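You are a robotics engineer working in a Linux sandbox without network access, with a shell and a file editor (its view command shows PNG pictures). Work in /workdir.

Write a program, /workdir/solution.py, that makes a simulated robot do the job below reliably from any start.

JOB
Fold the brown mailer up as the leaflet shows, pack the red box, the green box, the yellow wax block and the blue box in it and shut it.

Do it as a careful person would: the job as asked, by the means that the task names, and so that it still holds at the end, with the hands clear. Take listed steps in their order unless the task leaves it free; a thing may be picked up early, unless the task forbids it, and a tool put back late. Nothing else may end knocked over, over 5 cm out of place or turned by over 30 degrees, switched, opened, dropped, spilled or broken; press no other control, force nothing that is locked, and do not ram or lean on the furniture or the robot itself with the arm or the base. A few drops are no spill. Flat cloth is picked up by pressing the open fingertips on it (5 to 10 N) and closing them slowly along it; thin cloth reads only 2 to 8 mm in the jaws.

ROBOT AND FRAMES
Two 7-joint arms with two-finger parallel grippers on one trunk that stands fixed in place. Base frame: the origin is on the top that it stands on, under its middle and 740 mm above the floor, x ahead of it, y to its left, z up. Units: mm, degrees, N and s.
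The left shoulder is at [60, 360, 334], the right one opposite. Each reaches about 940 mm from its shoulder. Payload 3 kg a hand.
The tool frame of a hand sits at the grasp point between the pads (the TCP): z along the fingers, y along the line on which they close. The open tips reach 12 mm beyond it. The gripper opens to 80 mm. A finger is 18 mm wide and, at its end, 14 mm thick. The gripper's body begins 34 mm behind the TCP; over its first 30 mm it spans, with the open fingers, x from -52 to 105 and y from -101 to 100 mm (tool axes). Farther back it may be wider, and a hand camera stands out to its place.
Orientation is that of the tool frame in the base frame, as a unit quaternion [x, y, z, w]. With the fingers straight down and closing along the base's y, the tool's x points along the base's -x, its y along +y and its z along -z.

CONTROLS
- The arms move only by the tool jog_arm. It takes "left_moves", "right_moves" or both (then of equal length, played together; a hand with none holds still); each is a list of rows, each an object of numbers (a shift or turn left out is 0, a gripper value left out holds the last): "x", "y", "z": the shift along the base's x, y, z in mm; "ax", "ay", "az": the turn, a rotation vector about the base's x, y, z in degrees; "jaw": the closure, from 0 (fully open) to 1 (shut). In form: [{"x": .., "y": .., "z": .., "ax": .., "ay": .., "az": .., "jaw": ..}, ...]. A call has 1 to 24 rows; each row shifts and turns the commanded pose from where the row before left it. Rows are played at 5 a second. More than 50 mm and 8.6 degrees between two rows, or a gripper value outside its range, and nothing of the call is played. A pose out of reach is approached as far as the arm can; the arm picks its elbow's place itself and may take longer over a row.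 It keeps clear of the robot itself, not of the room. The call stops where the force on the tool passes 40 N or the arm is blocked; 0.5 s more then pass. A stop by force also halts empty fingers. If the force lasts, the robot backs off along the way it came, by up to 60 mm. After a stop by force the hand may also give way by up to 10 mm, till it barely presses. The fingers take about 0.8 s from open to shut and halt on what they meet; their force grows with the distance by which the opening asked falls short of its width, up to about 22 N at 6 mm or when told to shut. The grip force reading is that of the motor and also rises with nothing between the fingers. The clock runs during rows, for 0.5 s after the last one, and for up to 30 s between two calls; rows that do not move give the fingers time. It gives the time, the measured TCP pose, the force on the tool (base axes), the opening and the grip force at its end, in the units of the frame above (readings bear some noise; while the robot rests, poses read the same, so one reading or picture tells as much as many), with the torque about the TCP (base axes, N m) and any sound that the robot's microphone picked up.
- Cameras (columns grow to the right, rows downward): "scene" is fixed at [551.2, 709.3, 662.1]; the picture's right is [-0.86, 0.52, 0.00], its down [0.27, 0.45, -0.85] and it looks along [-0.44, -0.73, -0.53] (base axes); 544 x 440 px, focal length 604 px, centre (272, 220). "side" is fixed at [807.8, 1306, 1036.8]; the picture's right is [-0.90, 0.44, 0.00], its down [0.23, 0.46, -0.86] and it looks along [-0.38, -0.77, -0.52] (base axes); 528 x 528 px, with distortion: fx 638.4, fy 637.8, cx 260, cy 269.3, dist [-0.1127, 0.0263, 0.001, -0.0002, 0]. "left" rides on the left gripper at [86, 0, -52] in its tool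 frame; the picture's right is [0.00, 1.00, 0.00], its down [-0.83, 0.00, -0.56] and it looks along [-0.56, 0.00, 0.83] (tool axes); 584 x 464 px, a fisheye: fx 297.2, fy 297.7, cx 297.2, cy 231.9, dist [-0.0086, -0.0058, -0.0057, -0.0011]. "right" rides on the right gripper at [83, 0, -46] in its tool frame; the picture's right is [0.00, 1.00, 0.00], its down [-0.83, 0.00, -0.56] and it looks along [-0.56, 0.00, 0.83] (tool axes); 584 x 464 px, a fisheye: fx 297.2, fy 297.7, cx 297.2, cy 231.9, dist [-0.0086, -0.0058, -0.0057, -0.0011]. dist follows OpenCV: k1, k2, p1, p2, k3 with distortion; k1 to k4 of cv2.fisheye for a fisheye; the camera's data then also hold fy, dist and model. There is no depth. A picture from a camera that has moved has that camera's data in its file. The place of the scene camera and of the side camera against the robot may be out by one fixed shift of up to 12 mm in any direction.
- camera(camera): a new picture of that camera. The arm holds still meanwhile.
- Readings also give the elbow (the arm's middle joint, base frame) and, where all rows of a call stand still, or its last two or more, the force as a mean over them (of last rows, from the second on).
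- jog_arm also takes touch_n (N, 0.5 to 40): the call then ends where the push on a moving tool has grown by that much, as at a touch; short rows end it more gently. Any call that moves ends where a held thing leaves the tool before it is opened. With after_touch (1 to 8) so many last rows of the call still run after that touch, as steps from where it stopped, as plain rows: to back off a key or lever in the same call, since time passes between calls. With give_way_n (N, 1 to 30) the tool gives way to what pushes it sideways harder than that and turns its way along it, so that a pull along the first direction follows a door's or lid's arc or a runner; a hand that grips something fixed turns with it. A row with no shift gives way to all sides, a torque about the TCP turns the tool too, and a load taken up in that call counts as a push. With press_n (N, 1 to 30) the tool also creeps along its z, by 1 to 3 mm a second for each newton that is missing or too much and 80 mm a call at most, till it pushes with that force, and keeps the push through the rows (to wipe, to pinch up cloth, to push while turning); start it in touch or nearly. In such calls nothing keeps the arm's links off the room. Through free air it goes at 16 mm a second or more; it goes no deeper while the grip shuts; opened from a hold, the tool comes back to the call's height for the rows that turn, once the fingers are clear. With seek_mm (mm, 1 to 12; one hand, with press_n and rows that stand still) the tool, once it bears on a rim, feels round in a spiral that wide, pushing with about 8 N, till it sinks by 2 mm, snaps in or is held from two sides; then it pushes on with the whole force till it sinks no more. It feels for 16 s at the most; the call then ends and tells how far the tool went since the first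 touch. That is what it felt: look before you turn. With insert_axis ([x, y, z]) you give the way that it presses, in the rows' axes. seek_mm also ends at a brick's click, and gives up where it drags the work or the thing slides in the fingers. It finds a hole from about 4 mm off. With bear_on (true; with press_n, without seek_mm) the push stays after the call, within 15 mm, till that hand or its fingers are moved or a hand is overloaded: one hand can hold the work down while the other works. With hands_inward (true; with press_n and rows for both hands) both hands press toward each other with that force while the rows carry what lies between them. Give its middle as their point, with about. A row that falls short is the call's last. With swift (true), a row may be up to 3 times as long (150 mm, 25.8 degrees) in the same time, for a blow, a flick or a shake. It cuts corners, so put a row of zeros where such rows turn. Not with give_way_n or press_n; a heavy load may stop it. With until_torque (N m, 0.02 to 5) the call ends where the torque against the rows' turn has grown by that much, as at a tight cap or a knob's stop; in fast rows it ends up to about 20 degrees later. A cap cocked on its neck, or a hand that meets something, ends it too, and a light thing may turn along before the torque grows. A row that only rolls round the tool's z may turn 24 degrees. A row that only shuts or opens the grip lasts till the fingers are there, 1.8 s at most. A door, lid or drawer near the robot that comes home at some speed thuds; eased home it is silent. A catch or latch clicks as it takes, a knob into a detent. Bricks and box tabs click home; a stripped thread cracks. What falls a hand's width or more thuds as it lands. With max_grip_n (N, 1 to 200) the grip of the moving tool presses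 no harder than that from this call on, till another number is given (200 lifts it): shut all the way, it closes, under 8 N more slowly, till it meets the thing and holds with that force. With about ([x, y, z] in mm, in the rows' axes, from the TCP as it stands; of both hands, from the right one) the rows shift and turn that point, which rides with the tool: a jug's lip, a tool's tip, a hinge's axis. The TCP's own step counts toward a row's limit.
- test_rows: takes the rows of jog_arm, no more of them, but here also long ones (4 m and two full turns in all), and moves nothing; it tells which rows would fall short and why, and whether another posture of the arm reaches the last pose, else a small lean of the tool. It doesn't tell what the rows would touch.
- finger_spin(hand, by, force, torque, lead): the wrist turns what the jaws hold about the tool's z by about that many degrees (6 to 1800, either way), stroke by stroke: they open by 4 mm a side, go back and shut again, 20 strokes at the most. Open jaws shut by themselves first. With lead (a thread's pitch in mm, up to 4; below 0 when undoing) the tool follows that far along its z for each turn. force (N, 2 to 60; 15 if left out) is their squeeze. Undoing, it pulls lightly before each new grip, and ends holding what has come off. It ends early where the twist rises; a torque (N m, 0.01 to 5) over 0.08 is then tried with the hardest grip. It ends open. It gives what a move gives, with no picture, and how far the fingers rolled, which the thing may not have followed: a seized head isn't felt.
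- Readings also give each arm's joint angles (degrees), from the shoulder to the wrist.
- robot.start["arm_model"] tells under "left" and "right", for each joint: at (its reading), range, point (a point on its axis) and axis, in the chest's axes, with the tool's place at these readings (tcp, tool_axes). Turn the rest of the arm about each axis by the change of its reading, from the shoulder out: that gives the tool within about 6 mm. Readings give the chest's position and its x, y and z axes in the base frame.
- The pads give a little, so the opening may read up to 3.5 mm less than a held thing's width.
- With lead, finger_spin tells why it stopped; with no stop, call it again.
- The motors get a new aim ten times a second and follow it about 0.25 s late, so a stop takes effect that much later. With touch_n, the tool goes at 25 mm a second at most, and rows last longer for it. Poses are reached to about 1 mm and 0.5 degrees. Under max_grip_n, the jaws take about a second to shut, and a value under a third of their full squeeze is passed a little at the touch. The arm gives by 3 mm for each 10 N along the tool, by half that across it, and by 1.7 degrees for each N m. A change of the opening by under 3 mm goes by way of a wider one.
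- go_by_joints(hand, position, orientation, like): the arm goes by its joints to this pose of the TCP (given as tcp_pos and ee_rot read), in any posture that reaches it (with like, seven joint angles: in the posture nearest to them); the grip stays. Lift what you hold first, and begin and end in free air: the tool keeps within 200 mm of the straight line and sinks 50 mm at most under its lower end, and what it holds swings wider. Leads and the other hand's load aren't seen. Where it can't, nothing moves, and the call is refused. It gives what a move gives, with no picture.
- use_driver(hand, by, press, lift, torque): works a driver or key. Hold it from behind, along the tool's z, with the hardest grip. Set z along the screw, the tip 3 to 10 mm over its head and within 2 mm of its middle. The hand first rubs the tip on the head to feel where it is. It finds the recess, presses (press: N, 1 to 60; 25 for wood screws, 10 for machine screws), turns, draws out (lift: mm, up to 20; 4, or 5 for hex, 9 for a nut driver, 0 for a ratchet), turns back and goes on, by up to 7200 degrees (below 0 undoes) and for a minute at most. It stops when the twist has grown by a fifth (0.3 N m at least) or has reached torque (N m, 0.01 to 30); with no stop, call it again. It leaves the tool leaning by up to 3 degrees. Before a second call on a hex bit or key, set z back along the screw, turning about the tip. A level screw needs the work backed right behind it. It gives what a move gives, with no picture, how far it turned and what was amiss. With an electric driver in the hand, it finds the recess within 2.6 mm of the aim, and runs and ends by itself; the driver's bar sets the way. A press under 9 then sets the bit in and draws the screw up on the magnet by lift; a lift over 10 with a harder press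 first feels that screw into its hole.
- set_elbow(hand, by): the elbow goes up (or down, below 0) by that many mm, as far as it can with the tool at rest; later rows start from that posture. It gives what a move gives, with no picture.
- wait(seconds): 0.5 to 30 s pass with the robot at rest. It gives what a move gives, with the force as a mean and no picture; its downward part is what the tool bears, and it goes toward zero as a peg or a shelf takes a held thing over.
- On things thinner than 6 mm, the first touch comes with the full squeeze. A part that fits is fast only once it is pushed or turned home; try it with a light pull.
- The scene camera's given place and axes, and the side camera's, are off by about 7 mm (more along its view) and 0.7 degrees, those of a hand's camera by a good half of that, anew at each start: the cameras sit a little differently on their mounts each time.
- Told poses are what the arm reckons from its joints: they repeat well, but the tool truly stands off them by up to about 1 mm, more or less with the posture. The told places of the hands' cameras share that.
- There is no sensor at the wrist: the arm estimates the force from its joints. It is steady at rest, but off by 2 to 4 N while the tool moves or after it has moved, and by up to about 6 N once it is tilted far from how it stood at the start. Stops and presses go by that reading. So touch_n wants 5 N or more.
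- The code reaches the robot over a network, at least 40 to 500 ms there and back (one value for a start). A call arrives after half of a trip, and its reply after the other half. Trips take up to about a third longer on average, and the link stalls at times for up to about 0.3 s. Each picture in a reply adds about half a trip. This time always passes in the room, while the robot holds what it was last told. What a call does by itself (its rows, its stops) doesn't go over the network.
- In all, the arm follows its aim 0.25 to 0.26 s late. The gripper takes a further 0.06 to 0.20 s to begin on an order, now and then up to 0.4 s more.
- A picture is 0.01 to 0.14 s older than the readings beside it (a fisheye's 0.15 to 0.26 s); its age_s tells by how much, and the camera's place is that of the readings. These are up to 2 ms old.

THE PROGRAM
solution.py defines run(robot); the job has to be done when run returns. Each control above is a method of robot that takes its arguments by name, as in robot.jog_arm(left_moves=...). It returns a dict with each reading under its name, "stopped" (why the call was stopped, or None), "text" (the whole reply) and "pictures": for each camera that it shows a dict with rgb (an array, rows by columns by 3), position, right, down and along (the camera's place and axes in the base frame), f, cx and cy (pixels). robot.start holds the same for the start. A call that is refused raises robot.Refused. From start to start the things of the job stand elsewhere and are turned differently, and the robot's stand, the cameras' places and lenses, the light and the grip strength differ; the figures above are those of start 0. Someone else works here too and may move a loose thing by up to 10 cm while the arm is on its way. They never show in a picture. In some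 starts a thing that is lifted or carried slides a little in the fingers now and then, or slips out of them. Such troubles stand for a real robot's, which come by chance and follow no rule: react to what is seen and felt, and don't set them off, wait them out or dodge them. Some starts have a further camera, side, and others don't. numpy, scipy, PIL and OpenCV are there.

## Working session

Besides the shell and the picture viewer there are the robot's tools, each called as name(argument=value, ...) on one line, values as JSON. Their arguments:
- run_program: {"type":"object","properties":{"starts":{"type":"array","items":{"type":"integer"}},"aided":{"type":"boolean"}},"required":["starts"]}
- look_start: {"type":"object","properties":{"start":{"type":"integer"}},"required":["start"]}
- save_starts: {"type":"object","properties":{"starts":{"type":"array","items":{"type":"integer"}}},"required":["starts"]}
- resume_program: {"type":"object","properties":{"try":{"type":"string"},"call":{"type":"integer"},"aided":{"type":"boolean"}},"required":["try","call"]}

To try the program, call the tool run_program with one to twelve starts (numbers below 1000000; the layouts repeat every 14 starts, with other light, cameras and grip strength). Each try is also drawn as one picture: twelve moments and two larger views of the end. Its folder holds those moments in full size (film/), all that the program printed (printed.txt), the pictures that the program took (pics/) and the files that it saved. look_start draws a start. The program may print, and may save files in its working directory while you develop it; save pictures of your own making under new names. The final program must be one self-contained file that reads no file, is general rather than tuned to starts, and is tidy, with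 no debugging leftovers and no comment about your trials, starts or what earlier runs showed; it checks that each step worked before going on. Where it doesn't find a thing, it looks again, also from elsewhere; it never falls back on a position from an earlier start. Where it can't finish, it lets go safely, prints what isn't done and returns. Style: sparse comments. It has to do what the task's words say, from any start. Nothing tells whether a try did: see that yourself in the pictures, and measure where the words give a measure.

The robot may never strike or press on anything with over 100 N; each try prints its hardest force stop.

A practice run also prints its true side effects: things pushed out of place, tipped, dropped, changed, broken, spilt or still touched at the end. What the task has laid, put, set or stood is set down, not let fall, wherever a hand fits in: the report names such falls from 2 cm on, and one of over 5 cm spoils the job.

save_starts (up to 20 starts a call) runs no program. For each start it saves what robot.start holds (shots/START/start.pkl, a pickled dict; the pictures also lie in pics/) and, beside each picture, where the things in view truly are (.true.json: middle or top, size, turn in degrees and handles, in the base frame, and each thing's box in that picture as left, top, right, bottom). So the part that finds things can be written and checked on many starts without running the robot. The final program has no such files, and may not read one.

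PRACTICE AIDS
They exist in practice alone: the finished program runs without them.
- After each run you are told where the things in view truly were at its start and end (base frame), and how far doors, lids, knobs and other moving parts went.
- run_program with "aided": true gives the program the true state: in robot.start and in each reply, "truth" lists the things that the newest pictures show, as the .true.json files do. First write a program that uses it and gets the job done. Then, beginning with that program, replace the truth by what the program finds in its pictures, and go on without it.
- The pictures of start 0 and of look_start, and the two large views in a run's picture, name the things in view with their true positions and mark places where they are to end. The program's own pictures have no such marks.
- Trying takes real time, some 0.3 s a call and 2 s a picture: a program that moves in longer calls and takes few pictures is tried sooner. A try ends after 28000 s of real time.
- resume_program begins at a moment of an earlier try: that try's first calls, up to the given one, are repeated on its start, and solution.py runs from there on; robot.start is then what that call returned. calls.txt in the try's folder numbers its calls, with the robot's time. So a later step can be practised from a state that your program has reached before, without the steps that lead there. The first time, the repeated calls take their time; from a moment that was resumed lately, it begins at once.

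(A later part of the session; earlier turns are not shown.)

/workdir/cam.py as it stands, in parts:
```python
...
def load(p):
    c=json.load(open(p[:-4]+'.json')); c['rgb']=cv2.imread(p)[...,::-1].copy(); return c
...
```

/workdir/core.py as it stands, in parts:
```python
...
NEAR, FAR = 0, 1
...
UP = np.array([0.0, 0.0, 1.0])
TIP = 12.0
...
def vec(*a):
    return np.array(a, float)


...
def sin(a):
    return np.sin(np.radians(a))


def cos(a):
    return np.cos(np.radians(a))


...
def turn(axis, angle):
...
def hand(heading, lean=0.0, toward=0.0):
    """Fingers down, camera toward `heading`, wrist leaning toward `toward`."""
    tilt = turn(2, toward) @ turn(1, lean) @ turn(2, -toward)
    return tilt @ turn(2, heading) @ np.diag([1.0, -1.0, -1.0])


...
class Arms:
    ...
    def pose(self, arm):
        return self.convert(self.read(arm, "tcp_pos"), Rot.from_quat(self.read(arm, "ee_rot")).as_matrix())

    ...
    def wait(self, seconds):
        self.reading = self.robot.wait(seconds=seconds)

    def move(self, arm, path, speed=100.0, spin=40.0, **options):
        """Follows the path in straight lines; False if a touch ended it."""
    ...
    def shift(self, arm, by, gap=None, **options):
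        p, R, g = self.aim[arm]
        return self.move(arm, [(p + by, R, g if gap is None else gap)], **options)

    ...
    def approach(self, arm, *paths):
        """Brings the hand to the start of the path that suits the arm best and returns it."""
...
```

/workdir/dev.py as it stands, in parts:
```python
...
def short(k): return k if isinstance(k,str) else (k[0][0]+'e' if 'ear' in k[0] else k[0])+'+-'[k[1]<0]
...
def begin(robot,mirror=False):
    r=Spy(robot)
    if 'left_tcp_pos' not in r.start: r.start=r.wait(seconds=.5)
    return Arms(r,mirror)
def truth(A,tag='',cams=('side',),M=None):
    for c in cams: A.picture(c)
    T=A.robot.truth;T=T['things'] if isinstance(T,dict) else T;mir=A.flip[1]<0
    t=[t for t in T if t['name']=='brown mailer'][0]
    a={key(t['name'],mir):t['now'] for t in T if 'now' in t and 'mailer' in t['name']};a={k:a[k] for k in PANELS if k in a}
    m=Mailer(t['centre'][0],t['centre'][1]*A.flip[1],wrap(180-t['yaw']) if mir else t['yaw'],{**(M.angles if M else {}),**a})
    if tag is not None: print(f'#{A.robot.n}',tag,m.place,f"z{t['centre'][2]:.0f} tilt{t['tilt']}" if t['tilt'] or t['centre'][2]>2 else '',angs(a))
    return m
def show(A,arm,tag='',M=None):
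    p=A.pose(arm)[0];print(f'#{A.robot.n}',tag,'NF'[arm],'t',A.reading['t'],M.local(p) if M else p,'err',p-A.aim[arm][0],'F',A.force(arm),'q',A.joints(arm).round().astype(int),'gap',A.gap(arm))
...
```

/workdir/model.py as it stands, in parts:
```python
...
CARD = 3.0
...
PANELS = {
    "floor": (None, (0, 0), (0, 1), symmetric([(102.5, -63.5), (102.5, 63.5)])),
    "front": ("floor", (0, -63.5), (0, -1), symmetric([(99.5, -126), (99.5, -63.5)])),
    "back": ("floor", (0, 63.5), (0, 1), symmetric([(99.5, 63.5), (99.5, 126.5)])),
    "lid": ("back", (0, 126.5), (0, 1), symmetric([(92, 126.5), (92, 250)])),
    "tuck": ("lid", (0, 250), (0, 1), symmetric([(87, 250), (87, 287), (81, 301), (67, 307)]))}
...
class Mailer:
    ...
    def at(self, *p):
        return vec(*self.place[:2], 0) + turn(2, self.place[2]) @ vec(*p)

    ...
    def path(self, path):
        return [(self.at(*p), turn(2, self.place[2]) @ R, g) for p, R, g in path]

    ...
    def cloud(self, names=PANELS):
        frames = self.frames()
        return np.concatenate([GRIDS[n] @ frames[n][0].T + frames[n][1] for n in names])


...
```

```bash
cd /workdir && cat model.py && cat dev.py && cat cam.py && cat solution.py && ls runs
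```

```text
from core import *


# ---------------------------------------------------------------- the mailer

# The blank in its own frame: u across, v toward the lid, z up; sides are +1 and -1.
# Each panel has its parent, a point on its crease, the way it points and its outline.
CARD = 3.0
HALF_U, HALF_V = 102.5, 63.5


def symmetric(half):
    return half + [(-u, v) for u, v in half[::-1]]


PANELS = {
    "floor": (None, (0, 0), (0, 1), symmetric([(102.5, -63.5), (102.5, 63.5)])),
    "front": ("floor", (0, -63.5), (0, -1), symmetric([(99.5, -126), (99.5, -63.5)])),
    "back": ("floor", (0, 63.5), (0, 1), symmetric([(99.5, 63.5), (99.5, 126.5)])),
    "lid": ("back", (0, 126.5), (0, 1), symmetric([(92, 126.5), (92, 250)])),
    "tuck": ("lid", (0, 250), (0, 1), symmetric([(87, 250), (87, 287), (81, 301), (67, 307)]))}
for s in (1, -1):
    for name, parent, u0, outline in [
            ("front ear", "front", 99.5, [(99.5, -124), (134, -122), (159.5, -109), (159.5, -67), (99.5, -67)]),
            ("back ear", "back", 99.5, [(99.5, 67), (159.5, 67), (159.5, 109), (134, 122), (99.5, 124)]),
            ("outer", "floor", 102.5, [(102.5, -64.5), (166, -64.5), (166, 64.5), (102.5, 64.5)]),
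            ("rim", ("outer", s), 166, [(166, -61), (173, -61), (173, 61), (166, 61)]),
            ("inner", ("rim", s), 173, [(173, -61), (234.5, -58), (234.5, 58), (173, 61)]),
            ("wing", "lid", 92, [(92, 128), (104, 131), (118, 139), (129, 152), (140, 172), (146, 190),
                                 (146, 224), (92, 242)])]:
        PANELS[name, s] = (parent, (s * u0, 0), (s, 0), [(s * u, v) for u, v in outline[::s]])


class Mailer:
    def __init__(self, x, y, yaw, angles=()):
        self.place = vec(x, y, yaw)
        self.angles = {**dict.fromkeys(PANELS, 0.0), **dict(angles)}

    def at(self, *p):
        return vec(*self.place[:2], 0) + turn(2, self.place[2]) @ vec(*p)

    def local(self, p):
        return (p - vec(*self.place[:2], 0)) @ turn(2, self.place[2])

    def path(self, path):
        return [(self.at(*p), turn(2, self.place[2]) @ R, g) for p, R, g in path]

    def frames(self):
        """For each panel, the turn and shift that take the flat blank's points to it."""
        out = {None: (turn(2, self.place[2]), vec(*self.place[:2], CARD / 2))}
        for name, (parent, crease, (du, dv), _) in PANELS.items():
            R, t = out[parent]
            fold = turn(0, dv * self.angles[name]) if dv else turn(1, -du * self.angles[name])
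            c = vec(*crease, 0)
            out[name] = R @ fold, t + R @ (c - fold @ c)
        return out

    def cloud(self, names=PANELS):
        frames = self.frames()
        return np.concatenate([GRIDS[n] @ frames[n][0].T + frames[n][1] for n in names])


def grid(outline, step=8.0):
    ring = np.array(outline, np.float32)
    us, vs = (np.linspace(a, b, int((b - a) / step) + 2) for a, b in zip(ring.min(0), ring.max(0)))
    return np.array([(u, v, 0) for u in us for v in vs
                     if cv2.pointPolygonTest(ring, (float(u), float(v)), True) > -1])


GRIDS = {name: grid(panel[3]) for name, panel in PANELS.items()}
from model import *
import time
np.set_printoptions(precision=1,suppress=True,linewidth=200)
TN={'front wall':'front','back wall':'back','lid':'lid','tuck flap':'tuck'}
SN={'front ear':'front ear','back ear':'back ear','outer wall':'outer','wall top':'rim','inner wall':'inner','lid wing':'wing'}
def key(n,mirror):
    n=n[13:]
    if n in TN: return TN[n]
    s,r=n.split(' ',1);return SN[r],(1 if s=='right' else -1)*(-1 if mirror else 1)
def short(k): return k if isinstance(k,str) else (k[0][0]+'e' if 'ear' in k[0] else k[0])+'+-'[k[1]<0]
def angs(a): return ' '.join(f'{short(k)}={v:.0f}' for k,v in a.items() if abs(v)>1.5)
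class Spy:
    """logs odd reply lines, keeps the newest truth"""
    def __init__(s,r): s._r=r;s.start=r.start;s.Refused=r.Refused;s.truth=r.start.get('truth');s.n=0
    def __getattr__(s,m):
        def f(**k):
            s.n+=1
            try: r=getattr(s._r,m)(**k)
            except s.Refused as e: print('  !refused',s.n,m,str(e)[:200]);raise
            if r.get('truth') is not None: s.truth=r['truth']
            ex=[l.split('; the commanded')[0][:170] for l in r['text'].split('\n') if not l.startswith(('t:','left_','right_','left joints','right joints','chest','stops so','taken')) and 'as was asked' not in l]
            if ex: print('  !',s.n,m,ex)
            if m=='go_by_joints':
                d=np.abs(np.array(r[k['hand']+'_joint angles'])-k['like']).max()
                if d>4: print('  !posture off',s.n,np.array(k['like']).round(),r[k['hand']+'_joint angles'])
            return r
        return f
def begin(robot,mirror=False):
    r=Spy(robot)
    if 'left_tcp_pos' not in r.start: r.start=r.wait(seconds=.5)
    return Arms(r,mirror)
def truth(A,tag='',cams=('side',),M=None):
    for c in cams: A.picture(c)
    T=A.robot.truth;T=T['things'] if isinstance(T,dict) else T;mir=A.flip[1]<0
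    t=[t for t in T if t['name']=='brown mailer'][0]
    a={key(t['name'],mir):t['now'] for t in T if 'now' in t and 'mailer' in t['name']};a={k:a[k] for k in PANELS if k in a}
    m=Mailer(t['centre'][0],t['centre'][1]*A.flip[1],wrap(180-t['yaw']) if mir else t['yaw'],{**(M.angles if M else {}),**a})
    if tag is not None: print(f'#{A.robot.n}',tag,m.place,f"z{t['centre'][2]:.0f} tilt{t['tilt']}" if t['tilt'] or t['centre'][2]>2 else '',angs(a))
    return m
def show(A,arm,tag='',M=None):
    p=A.pose(arm)[0];print(f'#{A.robot.n}',tag,'NF'[arm],'t',A.reading['t'],M.local(p) if M else p,'err',p-A.aim[arm][0],'F',A.force(arm),'q',A.joints(arm).round().astype(int),'gap',A.gap(arm))
def best(arm,path,others=None,things=None):
    w=postures(arm,path,others,things)
    return (round(w[0][0]),w[0][1][0].round().astype(int),w[0][1][-1].round().astype(int)) if w else None
import numpy as np, cv2, json
def project(c,P):
    P=np.asarray(P,float)-np.asarray(c['position'])
    x,y,z=P@np.asarray(c['right']),P@np.asarray(c['down']),P@np.asarray(c['along'])
    m=c.get('model')
    if m=='fisheye':
        r=np.hypot(x,y)+1e-9; t=np.arctan2(r,z); k=c['dist']; t=np.minimum(t,1.35)
        td=t*(1+k[0]*t**2+k[1]*t**4+k[2]*t**6+k[3]*t**8); u,v=x/r*td,y/r*td
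    else:
        z=np.maximum(z,1e-3);u,v=x/z,y/z
        if m=='radial':
            k1,k2,p1,p2,k3=c['dist']; r2=u*u+v*v; g=1+k1*r2+k2*r2**2+k3*r2**3
            u,v=u*g+2*p1*u*v+p2*(r2+2*u*u),v*g+p1*(r2+2*v*v)+2*p2*u*v
    return np.stack([c['cx']+c['f']*u,c['cy']+c.get('fy',c['f'])*v],-1)
def rect(c,o,ex,ey,w,h,s=1.0):
    j,i=np.meshgrid(np.arange(int(w*s))/s,np.arange(int(h*s))/s)
    P=np.asarray(o,float)+j[...,None]*np.asarray(ex,float)+i[...,None]*np.asarray(ey,float)
    uv=project(c,P).astype(np.float32)
    return cv2.remap(c['rgb'],uv[...,0],uv[...,1],cv2.INTER_CUBIC)
def load(p):
    c=json.load(open(p[:-4]+'.json')); c['rgb']=cv2.imread(p)[...,::-1].copy(); return c
def save(p,a): cv2.imwrite(p,a[...,::-1] if a.ndim==3 else a)
import sys;sys.path.insert(0,'/workdir')
from lib import *
def run(robot):
    b=Bot(robot)
    def j(tag,rows,**k):
        b.s=robot.jog_arm(left_moves=rows,**k);print(tag,b.pose('left')[0],b.f('left'),b.s['stopped'] or '')
    j('up',[{'z':3},{},{}])
    for i in range(4): j('dn',[{'z':-1},{'z':-1},{},{}])
    for i in range(3): j('x',[{'x':2}]*3+[{},{}])
    b.state(cams=('left',))
    j('up',[{'z':15},{},{}])
    for name,R,g in [('tiltx',tool([0,-.35,-1],[0,1,0]),80),('tiltx closed',tool([0,-.35,-1],[0,1,0]),0),('tilty',tool([-.15,0,-1],[0,1,0]),0)]:
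        b.move(left=[([190,-110,30],R,g)]*4)
        b.move(left=[([190,-110,10],R,g)],step=1,touch_n=6);b.show('left',name)
        j('dn',[{'z':-1},{'z':-1},{'z':-1},{},{}])
        for i in range(2): j('x',[{'x':2}]*5+[{},{}])
        b.state(cams=('left',))
        j('up',[{'z':15},{},{}])
003_start4
004_start10
005_start10
006_start10
007_start10
008_start10
009_start10
010_start10
011_start10
012_start10
```

View /workdir/start0/pics/000_side.png

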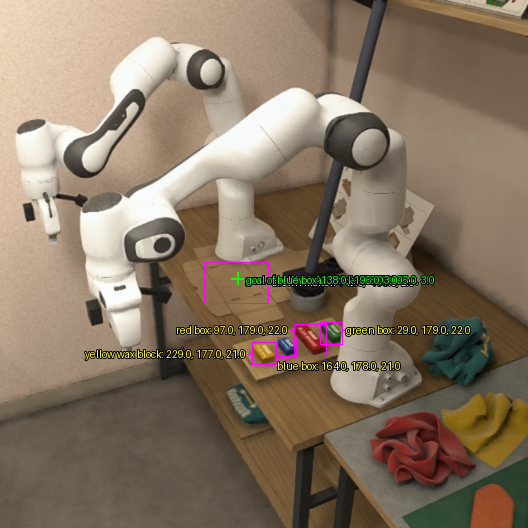

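```bash
cd /workdir && python3 - <<'E'
import json,glob
for s in range(14):
    seen={}
    for f in sorted(glob.glob(f'shots/{s}/pics/*.true.json')):
        T=json.load(open(f));T=T['things'] if isinstance(T,dict) else T
        for t in T: seen[t['name']]=t
    m=seen.get('brown mailer')
    print(s,m and (m['centre'],m['yaw']),[ (n,t.get('centre')) for n,t in seen.items() if 'mailer' not in n and 'box' not in n and 'wax' not in n])
E
cat > solution.py <<'E'
import sys;sys.path.insert(0,'/workdir')
from dev import *
def run(robot):
    T=robot.start['truth'];T=T['things'] if isinstance(T,dict) else T
    mir=[t for t in T if t['name']=='brown mailer'][0]['centre'][1]>0
    A=begin(robot,mir)
    for a in (NEAR,FAR): A.shift(a,vec(0,0,120),speed=200)
    R=hand(0,20,0)
    p=vec(190,-130,0)
    t=time.time()
    A.approach(FAR,[(p+150*UP,R,80),(p+10*UP,R,80)])
    print('plan',time.time()-t)
    show(A,FAR,'at');M=truth(A,'start',(FAR,))
    A.move(FAR,[(p+28*UP,R,80)],speed=150)
    A.move(FAR,[(p+10*UP,R,80)],speed=8,touch_n=6);show(A,FAR,'touch')
    A.shift(FAR,-2*UP);show(A,FAR,'press')
    A.shift(FAR,vec(30,0,0),speed=25);show(A,FAR,'drag');truth(A,'x30',(FAR,))
    A.shift(FAR,-3*UP);show(A,FAR,'press')
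    A.shift(FAR,vec(-30,0,0),speed=25);show(A,FAR,'drag');truth(A,'x-30',(FAR,))
    A.shift(FAR,vec(30,0,0),speed=8);show(A,FAR,'drag');truth(A,'x30 slow',(FAR,))
    A.shift(FAR,vec(-30,0,0),speed=75);show(A,FAR,'drag');truth(A,'x-30 fast',(FAR,))
    p1,R1,g=A.aim[FAR]
    A.move(FAR,[(p1,turn(2,15)@R1,g)],spin=15);show(A,FAR,'turn');truth(A,'turn15',(FAR,))
    A.shift(FAR,40*UP)
E
```

```text
0 ([142.0, -195.0, 2.0], 87.0) []
1 ([134.0, 179.0, 2.0], -81.0) [('teal t-shirt', [476.0, -338.0, 35.0]), ('yellow cloth', [388.0, -562.0, 13.0])]
2 ([174.0, -150.0, 2.0], 71.0) []
3 ([184.0, -149.0, 2.0], 98.0) []
4 ([50.0, 169.0, 2.0], -84.0) [('yellow cloth', [338.0, -612.0, 13.0]), ('teal t-shirt', [426.0, -388.0, 35.0]), ('red towel', [125.0, -609.0, 19.0])]
5 ([155.0, -180.0, 2.0], 72.0) []
6 ([192.0, -155.0, 2.0], 100.0) []
7 ([155.0, -145.0, 2.0], 81.0) []
8 ([127.0, -164.0, 2.0], 81.0) []
9 ([174.0, -145.0, 2.0], 95.0) []
10 ([200.0, -164.0, 2.0], 100.0) []
11 ([178.0, -129.0, 2.0], 61.0) []
12 ([42.0, 193.0, 2.0], -92.0) [('teal t-shirt', [426.0, -388.0, 35.0]), ('yellow cloth', [338.0, -612.0, 13.0])]
13 ([128.0, -183.0, 2.0], 80.0) []
```

run_program(starts=[0,2,17], aided=true)

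```text
start 0: the program ran to its end; ended at 25 s after 20 calls; force stops 0; side effects: none; picture: runs/013_start0/film.png
truly, at the start (base frame, mm): brown mailer middle [142.0, -195.0, 2.0], turned 87.0 degrees; red box middle [97.0, 179.0, 22.0], turned 89.0 degrees; brown mailer inside top [138.0, -195.0, 3.0], turned 87.0 degrees; green box middle [29.0, 179.0, 22.0], turned 89.0 degrees; yellow wax block middle [229.0, 177.0, 21.0], turned 89.0 degrees; blue box middle [164.0, 178.0, 21.0], turned 89.0 degrees
truly, at the end (base frame, mm): brown mailer middle [152.0, -204.0, 2.0], turned 95.0 degrees; red box middle [97.0, 179.0, 22.0], turned 89.0 degrees; brown mailer inside top [148.0, -204.0, 3.0], turned 95.0 degrees; green box middle [29.0, 179.0, 22.0], turned 89.0 degrees; yellow wax block middle [229.0, 177.0, 21.0], turned 89.0 degrees; blue box middle [164.0, 178.0, 21.0], turned 89.0 degrees; brown mailer right front ear middle [235.0, -68.0, 2.0], turned to 0.1 degrees (shut 90.0, open 0.0); brown mailer right outer wall middle [140.0, -69.0, 2.0], turned to -0.0 degrees (shut 90.0, open 0.0); brown mailer front wall middle [247.0, -196.0, 2.0], turned to 0.1 degrees (shut 90.0, open 0.0); brown mailer right wall top middle [137.0, -35.0, 2.0], turned to 0.3 degrees (shut 90.0, open 0.0); brown mailer right inner wall middle [135.0, 0.0, 2.0], turned to 0.1 degrees (shut 90.0, open 0.0); brown mailer right back ear middle [47.0, -84.0, 2.0], turned to 0.0 degrees (shut 90.0, open 0.0); brown mailer back wall middle [56.0, -212.0, 2.0], turned to -0.0 degrees (shut 90.0, open 0.0); brown mailer left front ear middle [256.0, -324.0, 2.0], turned to 0.0 degrees (shut 90.0, open 0.0); brown mailer left outer wall middle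 [163.0, -338.0, 2.0], turned to 0.0 degrees (shut 90.0, open 0.0); brown mailer right lid wing middle [-48.0, -105.0, 2.0], turned to 0.0 degrees (shut 90.0, open 0.0)
truly, parts that move: brown mailer right front ear turns from 90 (shut) to 0 (open) degrees: -0 at the start, -0 to 0.1 on the way, 0.1 at the end; brown mailer right inner wall turns from 90 (shut) to 0 (open) degrees: 0 at the start, 0 to 0.1 on the way, 0.1 at the end; brown mailer right wall top turns from 90 (shut) to 0 (open) degrees: 0 at the start, 0 to 0.3 on the way, 0.3 at the end; brown mailer front wall turns from 90 (shut) to 0 (open) degrees: 0 at the start, 0 to 0.1 on the way, 0.1 at the end; brown mailer right outer wall turns from 90 (shut) to 0 (open) degrees: 0 at the start, 0 to 0 on the way, -0 at the end; brown mailer right back ear turns from 90 (shut) to 0 (open) degrees: 0 at the start, 0 to 0 on the way, 0 at the end; brown mailer back wall turns from 90 (shut) to 0 (open) degrees: -0 at the start, -0 to -0 on the way, -0 at the end; brown mailer left front ear turns from 90 (shut) to 0 (open) degrees: -0 at the start, -0 to -0 on the way, 0 at the end
plan 3.796609878540039
#4 at F t 7.2 [ 189.7 -129.4  149.6] err [-0.3  0.6 -0.4] F [ 0.5 -1.   1.8] q [  51   14   20  131   20   45 -125] gap 80.0
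#5 start [ 142. -195.   87.]  
#7 touch F t 11.4 [ 190.1 -130.1   17.6] err [0. 0. 0.] F [ 0.5 -0.4  3.2] q [  53   33   18  128   19   29 -128] gap 80.0
#8 press F t 12.2 [ 190.1 -130.1   17.4] err [0.  0.  1.8] F [-0.3  0.7  7.8] q [  53   33   18  128   19   29 -128] gap 80.0
#9 drag F t 13.9 [ 219.9 -129.9   17.3] err [-0.2  0.2  1.7] F [-3.6 -0.4  6.8] q [  51   34   17  126   17   32 -130] gap 79.9
#10 x30 [ 159. -194.   85.]  
#11 press F t 14.8 [ 219.9 -129.9   17.2] err [-0.2  0.2  4.6] F [-5.4  3.3 16. ] q [  51   34   17  126   17   31 -130] gap 79.9
#12 drag F t 16.6 [ 194.4 -131.1   17. ] err [ 4.3 -1.   4.4] F [ 5.9 -1.3 13.6] q [  52   33   18  128   18   29 -128] gap 79.8
#13 x-30 [ 139. -196.   86.]  
#14 drag F t 21.1 [ 219.2 -131.2   17.3] err [-0.9 -1.1  4.7] F [-6.6 -0.9 17.6] q [  50   34   18  126   16   31 -129] gap 80.0
#15 x30 slow [ 160. -196.   86.]  
#16 drag F t 22.2 [ 194.5 -131.1   17.3] err [ 4.4 -1.   4.7] F [ 6.2 -0.2 12.9] q [  53   33   18  128   18   29 -128] gap 79.9
#17 x-30 fast [ 144. -198.   87.]  
#18 turn F t 23.9 [ 194.1 -130.9   17.3] err [ 4.  -0.8  4.7] F [ 3.7 -2.3 13.2] q [  52   32   19  130   25   23 -120] gap 79.8
#19 turn15 [ 152. -204.   95.]

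start 2: the program crashed; ended at 19 s after 14 calls; force stops 1, the hardest at 40 N; side effects: mailer is still touched; picture: runs/013_start2/film.png
truly, at the start (base frame, mm): brown mailer middle [174.0, -150.0, 2.0], turned 71.0 degrees; red box middle [69.0, 198.0, 22.0], turned 80.0 degrees; brown mailer inside top [170.0, -148.0, 3.0], turned 71.0 degrees; green box middle [2.0, 210.0, 22.0], turned 80.0 degrees; yellow wax block middle [199.0, 175.0, 21.0], turned 80.0 degrees; blue box middle [135.0, 187.0, 21.0], turned 80.0 degrees; brown mailer right front ear middle [305.0, -59.0, 2.0], turned to -0.0 degrees (shut 90.0, open 0.0); brown mailer front wall middle [264.0, -181.0, 2.0], turned to 0.0 degrees (shut 90.0, open 0.0); brown mailer right wall top middle [230.0, 11.0, 2.0], turned to 0.0 degrees (shut 90.0, open 0.0); brown mailer right inner wall middle [241.0, 43.0, 2.0], turned to 0.0 degrees (shut 90.0, open 0.0); brown mailer right outer wall middle [218.0, -22.0, 2.0], turned to 0.0 degrees (shut 90.0, open 0.0)
truly, at the end (base frame, mm): brown mailer middle [179.0, -151.0, 2.0], turned 70.0 degrees; red box middle [69.0, 198.0, 22.0], turned 80.0 degrees; brown mailer inside top [175.0, -150.0, 3.0], turned 70.0 degrees; green box middle [2.0, 210.0, 22.0], turned 80.0 degrees; yellow wax block middle [199.0, 175.0, 21.0], turned 80.0 degrees; blue box middle [135.0, 187.0, 21.0], turned 80.0 degrees; brown mailer front wall middle [269.0, -183.0, 2.0], turned to 0.1 degrees (shut 90.0, open 0.0); brown mailer right outer wall middle [224.0, -24.0, 2.0], turned to 0.0 degrees (shut 90.0, open 0.0); brown mailer back wall middle [89.0, -119.0, 2.0], turned to -0.0 degrees (shut 90.0, open 0.0); brown mailer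 right front ear middle [311.0, -62.0, 2.0], turned to 0.0 degrees (shut 90.0, open 0.0); brown mailer right wall top middle [236.0, 9.0, 2.0], turned to 0.0 degrees (shut 90.0, open 0.0); brown mailer right back ear middle [133.0, 1.0, 2.0], turned to 0.0 degrees (shut 90.0, open 0.0); brown mailer left outer wall middle [134.0, -279.0, 2.0], turned to 0.0 degrees (shut 90.0, open 0.0); brown mailer left front ear middle [225.0, -304.0, 2.0], turned to 0.0 degrees (shut 90.0, open 0.0); brown mailer right inner wall middle [247.0, 41.0, 2.0], turned to 0.0 degrees (shut 90.0, open 0.0); brown mailer left back ear middle [47.0, -241.0, 2.0], turned to 0.0 degrees (shut 90.0, open 0.0)
truly, parts that move: brown mailer right front ear turns from 90 (shut) to 0 (open) degrees: -0 at the start, -0 to -0 on the way, 0 at the end; brown mailer front wall turns from 90 (shut) to 0 (open) degrees: 0 at the start, 0 to 0.1 on the way, 0.1 at the end; brown mailer right wall top turns from 90 (shut) to 0 (open) degrees: 0 at the start, 0 to 0 on the way, 0 at the end; brown mailer right inner wall turns from 90 (shut) to 0 (open) degrees: 0 at the start, 0 to 0 on the way, 0 at the end; brown mailer right outer wall turns from 90 (shut) to 0 (open) degrees: 0 at the start, 0 to 0 on the way, 0 at the end; brown mailer right back ear turns from 90 (shut) to 0 (open) degrees: 0 at the start, 0 to 0 on the way, 0 at the end; brown mailer left front ear turns from 90 (shut) to 0 (open) degrees: -0 at the start, -0 to -0 on the way, 0 at the end; brown mailer back wall turns from 90 (shut) to 0 (open) degrees: -0 at the start, -0 to -0 on the way, -0 at the end
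plan 3.7903735637664795
#4 at F t 6.9 [ 189.5 -130.   149.9] err [-0.5  0.  -0.1] F [0.2 0.3 0.9] q [  53   14   18  131   21   45 -126] gap 80.1
#5 start [ 174. -150.   71.]  
#7 touch F t 11.2 [ 189.9 -130.    17.2] err [0. 0. 0.] F [ 1.2 -1.   2.1] q [  55   32   16  128   20   29 -129] gap 80.1
#8 press F t 11.9 [ 189.9 -130.    17.1] err [0.  0.  1.9] F [0.  0.4 6.3] q [  55   33   16  128   20   29 -129] gap 80.1
#9 drag F t 13.7 [ 220.1 -130.5   17.1] err [ 0.2 -0.5  1.9] F [-3.4  0.7  6.7] q [  53   34   15  126   19   32 -131] gap 80.1
#10 x30 [ 190. -150.   70.]  
#11 press F t 14.5 [ 220.1 -130.5   16.9] err [ 0.2 -0.5  4.7] F [-5.3  3.8 15.4] q [  53   34   15  126   19   32 -131] gap 80.1
#12 drag F t 16.3 [ 194.8 -130.7   17. ] err [ 4.9 -0.7  4.8] F [ 5.8  0.4 13.3] q [  54   33   17  128   19   29 -129] gap 80.1
#13 x-30 [ 171. -151.   71.]  
  ! 14 jog_arm ['stopped in row 11 (left hand): the force on the tool passed its limit at 40 N (the readings are from after the stop)']
Traceback (most recent call last):
  File "solution.py", line 20, in run
    A.shift(FAR,vec(30,0,0),speed=8);show(A,FAR,'drag');truth(A,'x30 slow',(FAR,))
    ~~~~~~~^^^^^^^^^^^^^^^^^^^^^^^^^
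  File "/workdir/core.py", line 302, in shift
    return self.move(arm, [(p + by, R, g if gap is None else gap)], **options)
           ~~~~~~~~~^^^^^^^^^^^^^^^^^^^^^^^^^^^^^^^^^^^^^^^^^^^^^^^^^^^^^^^^^^
  File "/workdir/core.py", line 297, in move
    raise Failed(f"the {self.names[arm]} arm {why or 'fell short'}")
core.Failed: the left arm stopped in row 11 (left hand): the force on the tool passed its limit at 40 N (the readings are from after the stop); the commanded pose is now the measured one

start 17: the program crashed; ended at 23 s after 14 calls; force stops 1, the hardest at 40 N; side effects: none; picture: runs/013_start17/film.png
truly, at the start (base frame, mm): brown mailer middle [184.0, -149.0, 2.0], turned 98.0 degrees; red box middle [93.0, 191.0, 22.0], turned 87.0 degrees; brown mailer inside top [180.0, -150.0, 3.0], turned 98.0 degrees; green box middle [25.0, 194.0, 22.0], turned 87.0 degrees; yellow wax block middle [225.0, 183.0, 21.0], turned 87.0 degrees; blue box middle [160.0, 187.0, 21.0], turned 87.0 degrees
truly, at the end (base frame, mm): brown mailer middle [190.0, -152.0, 2.0], turned 98.0 degrees; red box middle [93.0, 191.0, 22.0], turned 87.0 degrees; brown mailer inside top [186.0, -152.0, 3.0], turned 98.0 degrees; green box middle [25.0, 194.0, 22.0], turned 87.0 degrees; yellow wax block middle [225.0, 183.0, 21.0], turned 87.0 degrees; blue box middle [160.0, 187.0, 21.0], turned 87.0 degrees; brown mailer front wall middle [284.0, -139.0, 2.0], turned to 0.1 degrees (shut 90.0, open 0.0); brown mailer back wall middle [95.0, -165.0, 2.0], turned to -0.0 degrees (shut 90.0, open 0.0); brown mailer right outer wall middle [172.0, -18.0, 2.0], turned to 0.0 degrees (shut 90.0, open 0.0); brown mailer right front ear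 middle [266.0, -12.0, 2.0], turned to 0.0 degrees (shut 90.0, open 0.0); brown mailer right wall top middle [167.0, 16.0, 2.0], turned to -0.0 degrees (shut 90.0, open 0.0); brown mailer left outer wall middle [208.0, -286.0, 2.0], turned to 0.0 degrees (shut 90.0, open 0.0); brown mailer right back ear middle [79.0, -37.0, 2.0], turned to 0.1 degrees (shut 90.0, open 0.0); brown mailer left front ear middle [301.0, -267.0, 2.0], turned to 0.0 degrees (shut 90.0, open 0.0); brown mailer left back ear middle [114.0, -292.0, 2.0], turned to 0.2 degrees (shut 90.0, open 0.0); brown mailer right inner wall middle [162.0, 50.0, 2.0], turned to -0.0 degrees (shut 90.0, open 0.0)
truly, parts that move: brown mailer right front ear turns from 90 (shut) to 0 (open) degrees: -0 at the start, -0 to -0 on the way, 0 at the end; brown mailer right inner wall turns from 90 (shut) to 0 (open) degrees: 0 at the start, 0 to 0 on the way, -0 at the end; brown mailer right wall top turns from 90 (shut) to 0 (open) degrees: 0 at the start, 0 to 0 on the way, -0 at the end; brown mailer right outer wall turns from 90 (shut) to 0 (open) degrees: 0 at the start, 0 to 0 on the way, 0 at the end; brown mailer front wall turns from 90 (shut) to 0 (open) degrees: 0 at the start, 0 to 0.1 on the way, 0.1 at the end; brown mailer back wall turns from 90 (shut) to 0 (open) degrees: -0 at the start, -0 to -0 on the way, -0 at the end; brown mailer right back ear turns from 90 (shut) to 0 (open) degrees: 0 at the start, 0 to 0.1 on the way, 0.1 at the end; brown mailer left outer wall turns from 90 (shut) to 0 (open) degrees: 0 at the start, 0 to 0 on the way, 0 at the end
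  !posture off 4 [  56.   14.   15.  131.   22.   45. -126.] [51.2, 13.9, 19.6, 130.7, 20.2, 44.9, -125.1]
plan 3.989954948425293
#4 at F t 7.7 [ 189.5 -130.5  149.7] err [-0.5 -0.5 -0.3] F [ 1.4 -0.5  1.1] q [  51   14   20  131   20   45 -125] gap 79.9
#5 start [ 184. -149.   98.]  
#7 touch F t 12.7 [ 189.8 -129.8   17.7] err [0. 0. 0.] F [ 1.2 -1.9  0.4] q [  54   33   17  128   20   29 -129] gap 79.9
#8 press F t 13.8 [ 189.8 -130.    17.6] err [ 0.  -0.2  1.9] F [ 0.1 -0.2  5.3] q [  54   33   17  128   20   29 -129] gap 79.9
#9 drag F t 15.9 [ 219.9 -129.7   17.4] err [0.1 0.1 1.7] F [-2.7 -1.8  6.9] q [  52   34   16  126   18   31 -130] gap 79.9
#10 x30 [ 201. -150.   97.]  
#11 press F t 17.4 [ 220.  -129.7   17.2] err [0.2 0.1 4.5] F [-3.8  1.2 15. ] q [  52   34   16  126   18   31 -130] gap 79.9
#12 drag F t 19.5 [ 194.7 -131.    17.3] err [ 4.9 -1.2  4.6] F [ 7.9 -2.2 10.4] q [  53   33   18  128   18   29 -128] gap 79.9
#13 x-30 [ 182. -152.   98.]  
  ! 14 jog_arm ['stopped in row 11 (left hand): the force on the tool passed its limit at 40 N (the readings are from after the stop)']
Traceback (most recent call last):
  File "solution.py", line 20, in run
    A.shift(FAR,vec(30,0,0),speed=8);show(A,FAR,'drag');truth(A,'x30 slow',(FAR,))
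    ~~~~~~~^^^^^^^^^^^^^^^^^^^^^^^^^
  File "/workdir/core.py", line 302, in shift
    return self.move(arm, [(p + by, R, g if gap is None else gap)], **options)
           ~~~~~~~~~^^^^^^^^^^^^^^^^^^^^^^^^^^^^^^^^^^^^^^^^^^^^^^^^^^^^^^^^^^
  File "/workdir/core.py", line 297, in move
    raise Failed(f"the {self.names[arm]} arm {why or 'fell short'}")
core.Failed: the left arm stopped in row 11 (left hand): the force on the tool passed its limit at 40 N (the readings are from after the stop); the commanded pose is now the measured one
```

```bash
cd /workdir
ls shots/1/pics shots/4/pics shots/12/pics shots/15/pics shots/18/pics shots/26/pics; python3 - <<'E'
import cv2,numpy as np,os
ims=[]
for s in (1,4,12):
    row=[]
    for c in ('scene','side'):
        for k in (s,s+14):
            f=f'/workdir/shots/{k}/pics/000_{c}.png'
            if os.path.exists(f): row.append(cv2.resize(cv2.imread(f),(520,460)));break
        else: row.append(np.zeros((460,520,3),np.uint8))
    ims.append(np.vstack(row))
cv2.imwrite('/workdir/v/b.png',np.hstack(ims))
E
```

```text
shots/1/pics:
000_left.json
000_left.png
000_left.true.json
000_right.json
000_right.png
000_right.true.json
000_scene.json
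000_scene.png
000_scene.true.json
000_side.json
000_side.png
000_side.true.json

shots/12/pics:
000_left.json
000_left.png
000_left.true.json
000_right.json
000_right.png
000_right.true.json
000_scene.json
000_scene.png
000_scene.true.json
000_side.json
000_side.png
000_side.true.json

shots/15/pics:
000_left.json
000_left.png
000_left.true.json
000_right.json
000_right.png
000_right.true.json
000_scene.json
000_scene.png
000_scene.true.json
000_side.json
000_side.png
000_side.true.json

shots/18/pics:
000_left.json
000_left.png
000_left.true.json
000_right.json
000_right.png
000_right.true.json
000_scene.json
000_scene.png
000_scene.true.json
000_side.json
000_side.png
000_side.true.json

shots/26/pics:
000_left.json
000_left.png
000_left.true.json
000_right.json
000_right.png
000_right.true.json
000_scene.json
000_scene.png
000_scene.true.json
000_side.json
000_side.png
000_side.true.json

shots/4/pics:
000_left.json
000_left.png
000_left.true.json
000_right.json
000_right.png
000_right.true.json
000_scene.json
000_scene.png
000_scene.true.json
000_side.json
000_side.png
000_side.true.json
```

View /workdir/v/b.png

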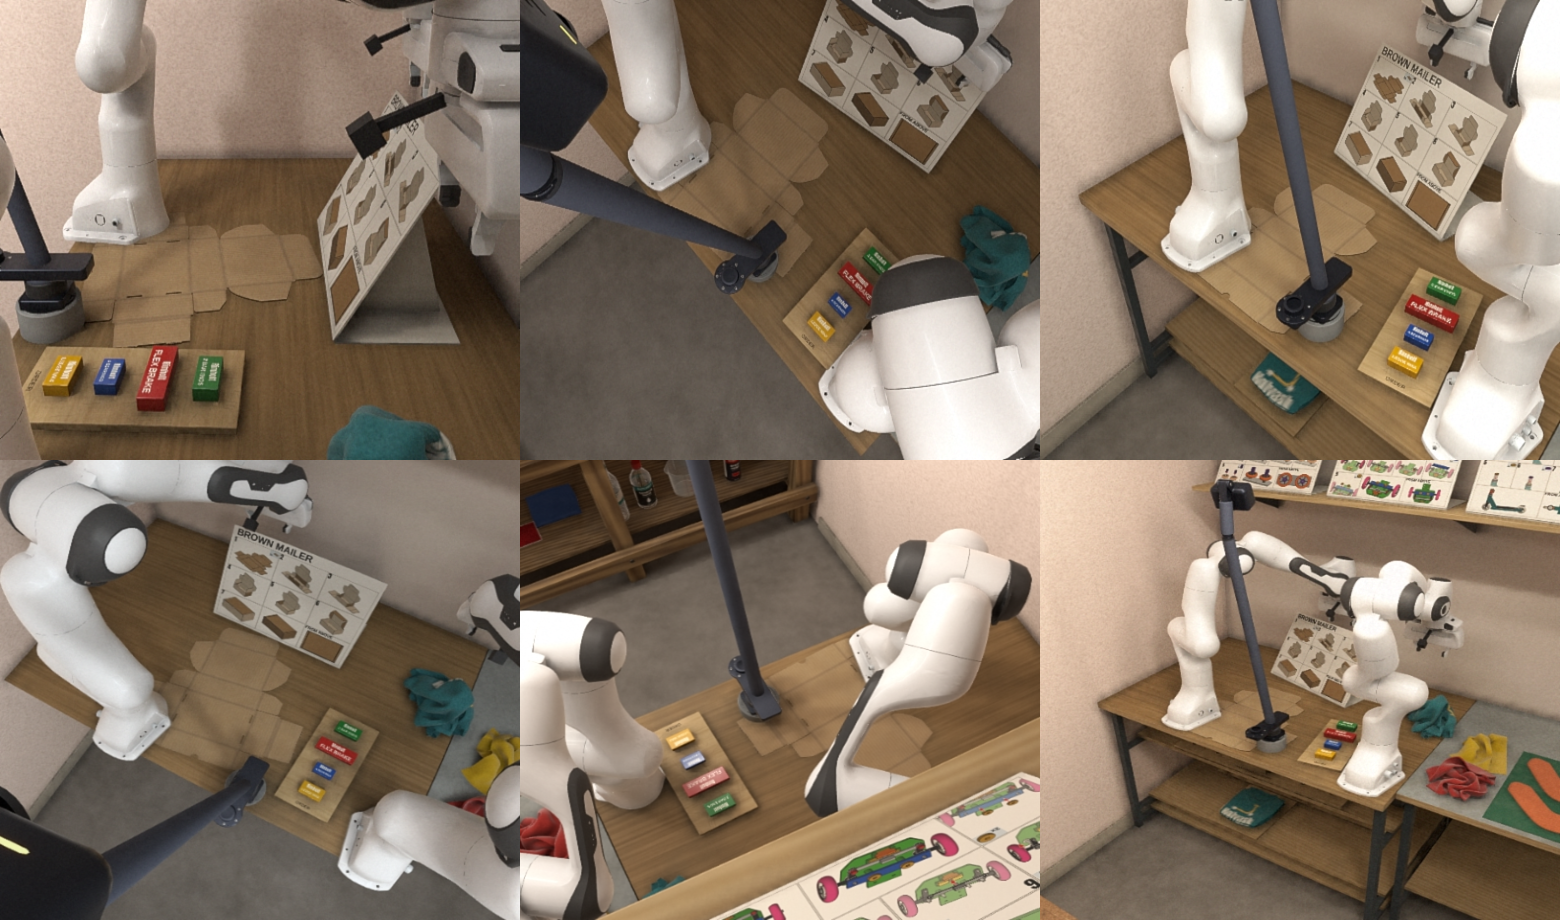

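```bash
cd /workdir && cat > job.py <<'E'
from model import *

LOG = lambda *a: None


def lowest(R, gap):
    """How far the fingertips reach below the TCP."""
    return -R[2, 2] * TIP + abs(R[2, 0]) * 9 + abs(R[2, 1]) * (gap / 2 + 8)


def heading(a):
    return vec(cos(a), sin(a), 0)


def flap_path(crease, out, length, table, gap, camera=0):
    """Poses that carry a flap on the fingers' flank; rows are angle, lean, overlap and squeeze."""
    o, path = heading(out), []
    for angle, lean, overlap, squeeze in table:
        def ray(a):
            return cos(a) * o + sin(a) * UP
        edge = crease + (length - squeeze) * ray(angle) + CARD / 2 * ray(angle - 90)
        corner = edge - overlap * ray(max(angle, 90 - lean))
        path.append((corner + TIP * ray(90 - lean) + 9 * ray(-lean), hand(out + camera, lean, out), gap))
    return path


def raised(pose, by):
    return pose[0] + by * UP, pose[1], pose[2]


def backed(pose, by):
    return pose[0] - by * pose[1][:, 2], pose[1], pose[2]


def moved(path, by):
    return [(p + by, R, g) for p, R, g in path]


def resting(u, v, z, R, gap):
    return vec(u, v, z + lowest(R, gap)), R, gap
E
cat >> dev.py <<'E'

def start(robot,mir=None):
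    if mir is None:
        T=robot.start['truth'];T=T['things'] if isinstance(T,dict) else T
        mir=[t for t in T if t['name']=='brown mailer'][0]['centre'][1]>0
    return begin(robot,mir)
HB=[((-21,-100,-50),(21,100,-35)),((-31,-100,-100),(31,100,-50)),((-52,-19,-85),(-25,19,-46)),((72,-21,-78),(108,21,-40)),((-44,-44,-200),(44,44,-100)),((30,-8,-98),(75,8,-66))]
def handgap(pose,P,fingers=False):
    p,R,g=pose;L=(P-p)@R;B=list(HB)
    if fingers: B=[b for s in (1,-1) for b in (((-9,s*g/2,-8),(9,s*(g/2+14),12)),((-10,s*g/2,-34),(10,s*(g/2+26),-16)))]
    d=[]
    for a,b in B:
        lo,hi=np.minimum(a,b),np.maximum(a,b);e=np.maximum(lo-L,L-hi)
        d.append((np.linalg.norm(np.maximum(e,0),axis=1)+np.minimum(e.max(1),0)).min())
    return min(d)
def handpts(pose):
    p,R,g=pose;o=[]
    for a,b in HB:
        ax=[np.linspace(x,y,int(abs(y-x)/12)+2) for x,y in zip(a,b)]
        o.append(np.stack(np.meshgrid(*ax),-1).reshape(-1,3))
    return np.concatenate(o)@R.T+p
def near(pose,M,lim=10):
    s=''
    for n in PANELS:
        P=M.cloud([n]);a,b=handgap(pose,P),handgap(pose,P,True)
        if a<lim: s+=f' {short(n)}:{a:.0f}'
        if b<lim/2: s+=f' f/{short(n)}:{b:.0f}'
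    z=handpts(pose)[:,2].min()
    return s+(f' table:{z:.0f}' if z<lim+5 else '')
E
cat > solution.py <<'E'
import sys;sys.path.insert(0,'/workdir')
from dev import *
from job import *
def run(robot):
    A=start(robot)
    for a in (NEAR,FAR): A.shift(a,vec(0,0,120),speed=200)
    M=truth(A,'start')
    h=resting(0,35,CARD-6,hand(90,20,90),80)
    hp=A.approach(FAR,M.path([raised(h,120),raised(h,12),h]))
    A.move(FAR,hp[1:2],speed=150);A.move(FAR,hp[2:],speed=20);show(A,FAR,'hold',M)
    tab=[(0,0,-.7,0),(5,0,-.7,1.5),(12,0,-.7,1.5),(20,0,-.7,1.5),(30,0,2,1),(45,5,7,0),(60,12,10,0),(75,18,10,0),(90,22,10,0),(105,25,10,0),(120,25,10,0),(130,25,10,0),(138,25,10,0)]
    w=M.path(flap_path(vec(0,-63.5,1.5),-90,62.5,tab,60))
    o=M.at(0,-1,0)-M.at(0,0,0)
    s=moved(w[:1],7*o)[0]
    A.approach(NEAR,[raised(s,120),s]+w)
    A.move(NEAR,[raised(s,8)],speed=150);A.move(NEAR,[s],speed=20);show(A,NEAR,'down',M)
    print(A.move(NEAR,moved(w[:1],-6*o),speed=6,touch_n=5));show(A,NEAR,'touch',M)
    d=(A.pose(NEAR)[0]-w[0][0])@o;print('offset',d)
    w=moved(w,d*o)
    for a,b in ((1,2),(2,4),(4,6),(6,9),(9,13)):
        A.move(NEAR,w[a:b],speed=30);show(A,NEAR,f'{tab[b-1][0]}',M);truth(A,'')
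    A.wait(10)
    A.move(NEAR,w[11:6:-1]+[backed(w[7],80)],speed=60);truth(A,'rest')
E
```

```text
(no output)
```

run_program(starts=[9], aided=true)

```text
start 9: the program ran to its end; ended at 67 s after 29 calls; force stops 0; side effects: mailer is still touched; picture: runs/014_start9/film.png
truly, at the start (base frame, mm): brown mailer middle [174.0, -145.0, 2.0], turned 95.0 degrees; red box middle [72.0, 197.0, 22.0], turned 83.0 degrees; brown mailer inside top [170.0, -145.0, 3.0], turned 95.0 degrees; green box middle [4.0, 205.0, 22.0], turned 83.0 degrees; yellow wax block middle [203.0, 181.0, 21.0], turned 83.0 degrees; blue box middle [138.0, 189.0, 21.0], turned 83.0 degrees
truly, at the end (base frame, mm): brown mailer middle [173.0, -145.0, 2.0], turned 95.0 degrees; red box middle [72.0, 197.0, 22.0], turned 83.0 degrees; brown mailer inside top [169.0, -145.0, 3.0], turned 95.0 degrees; green box middle [4.0, 205.0, 22.0], turned 83.0 degrees; yellow wax block middle [203.0, 181.0, 21.0], turned 83.0 degrees; blue box middle [138.0, 189.0, 21.0], turned 83.0 degrees; brown mailer back wall middle [77.0, -153.0, 2.0], turned to 0.0 degrees (shut 90.0, open 0.0); brown mailer front wall middle [268.0, -136.0, 2.0], turned to 0.5 degrees (shut 90.0, open 0.0); brown mailer left outer wall middle [185.0, -279.0, 2.0], turned to 0.0 degrees (shut 90.0, open 0.0); brown mailer right outer wall middle [161.0, -10.0, 2.0], turned to 0.0 degrees (shut 90.0, open 0.0); brown mailer left back ear middle [90.0, -281.0, 2.0], turned to 0.0 degrees (shut 90.0, open 0.0); brown mailer right back ear middle [67.0, -25.0, 2.0], turned to 0.0 degrees (shut 90.0, open 0.0); brown mailer lid middle [-16.0, -162.0, 2.0], turned to -0.0 degrees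 (shut 90.0, open 0.0); brown mailer left wall top middle [188.0, -314.0, 2.0], turned to -0.0 degrees (shut 90.0, open 0.0); brown mailer right wall top middle [158.0, 24.0, 2.0], turned to -0.0 degrees (shut 90.0, open 0.0); brown mailer left front ear middle [278.0, -265.0, 2.0], turned to -0.0 degrees (shut 90.0, open 0.0)
truly, parts that move: brown mailer tuck flap turns from 90 (shut) to 0 (open) degrees: -0 at the start, -0 to -0 on the way, -0 at the end; brown mailer lid turns from 90 (shut) to 0 (open) degrees: 0 at the start, 0 to 0 on the way, -0 at the end; brown mailer left lid wing turns from 90 (shut) to 0 (open) degrees: 0 at the start, 0 to 0 on the way, 0 at the end; brown mailer right lid wing turns from 90 (shut) to 0 (open) degrees: 0 at the start, 0 to 0 on the way, 0 at the end; brown mailer back wall turns from 90 (shut) to 0 (open) degrees: -0 at the start, -0 to -0 on the way, 0 at the end; brown mailer left back ear turns from 90 (shut) to 0 (open) degrees: 0 at the start, 0 to 0 on the way, 0 at the end; brown mailer right back ear turns from 90 (shut) to 0 (open) degrees: 0 at the start, 0 to 0 on the way, 0 at the end; brown mailer left outer wall turns from 90 (shut) to 0 (open) degrees: 0 at the start, 0 to 0 on the way, 0 at the end
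#3 start [ 174. -145.   95.]  
  !posture off 4 [ 11. -73.  28. 129.  18.  53.  29.] [111.1, -51.5, -5.0, 123.1, -69.4, 90.5, 86.5]
  !posture off 5 [ 62. -71.  24. 147.  55.  -1.  -8.] [85.8, -56.9, 20.6, 131.4, 106.2, -26.5, -70.3]
  !posture off 6 [ 82. -93.  58. 161.  50.  34. -41.] [85.6, -87.6, 56.3, 161.7, 39.7, 29.7, -34.5]
  !posture off 7 [ 83. -90.  92. 168.  88.   3. -23.] [78.8, -76.2, 86.5, 156.8, 126.0, -11.0, -70.8]
#11 hold F t 30.6 [-0.1 35.  17.6] err [-0.  -0.1  6.2] F [-0.5  4.6 17. ] q [-18 -83 111 125  80  55  50] gap 80.0
#15 down N t 39.4 [  -0.2 -141.6   12.6] err [-0.4 -0.3 -0.1] F [ 1.5 -0.9  2.6] q [  44   19    0  162   12   -2 -152] gap 60.0
False
#16 touch N t 41.6 [  -0.3 -135.    12.7] err [0. 0. 0.] F [4.5 0.3 2.4] q [  45   19    1  163   12   -2 -151] gap 60.0
offset -0.009522065062145275
#17 5 N t 42.5 [   0.3 -133.4   18.4] err [0.  0.3 0.4] F [ 2.  -0.6  3.2] q [  44   18    2  164   12   -1 -151] gap 60.0
#18  [ 173. -145.   95.]  
#19 20 N t 44.2 [   0.5 -130.6   34. ] err [0.3 0.5 0.3] F [3.  0.7 2.5] q [  45   13    0  165   11    1 -150] gap 60.0
#20  [ 173. -145.   95.]  
#21 45 N t 46.0 [  -0.3 -118.2   48.4] err [ 0.1 -0.3 -0.4] F [ 3.2 -2.   0.3] q [  41    8    5  165   14   11 -154] gap 60.0
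#22  [ 173. -145.   95.]  
#23 90 N t 48.8 [ -0.2 -77.9  61.1] err [ 0.1 -0.2 -0.7] F [ 2.6 -0.8  2.5] q [  36    5   10  162   26   32 -164] gap 60.0
#24  [ 173. -145.   95.]  
#25 138 N t 51.8 [  0.1 -38.3  44.5] err [-0.5  0.  -0.3] F [ 2.5 -0.2  3.8] q [  37    8   13  165   33   30 -166] gap 60.0
#26  [ 173. -145.   95.]  
#29 rest [ 173. -145.   95.]
```

```bash
cd /workdir && cat > solution.py <<'E'
import sys;sys.path.insert(0,'/workdir')
from dev import *
from job import *
def run(robot):
    A=start(robot,False)
    M=truth(A,'start')
    o=M.at(0,-1,0)-M.at(0,0,0)
    for i,u in ((1,0),(1,0),(.3,1),(.3,1),(.3,2),(.5,3),(1,5),(2,6)):
        A.shift(NEAR,-i*o+u*UP,speed=8);show(A,NEAR,f'{i},{u}',M);truth(A,'')
E
```

```text
(no output)
```

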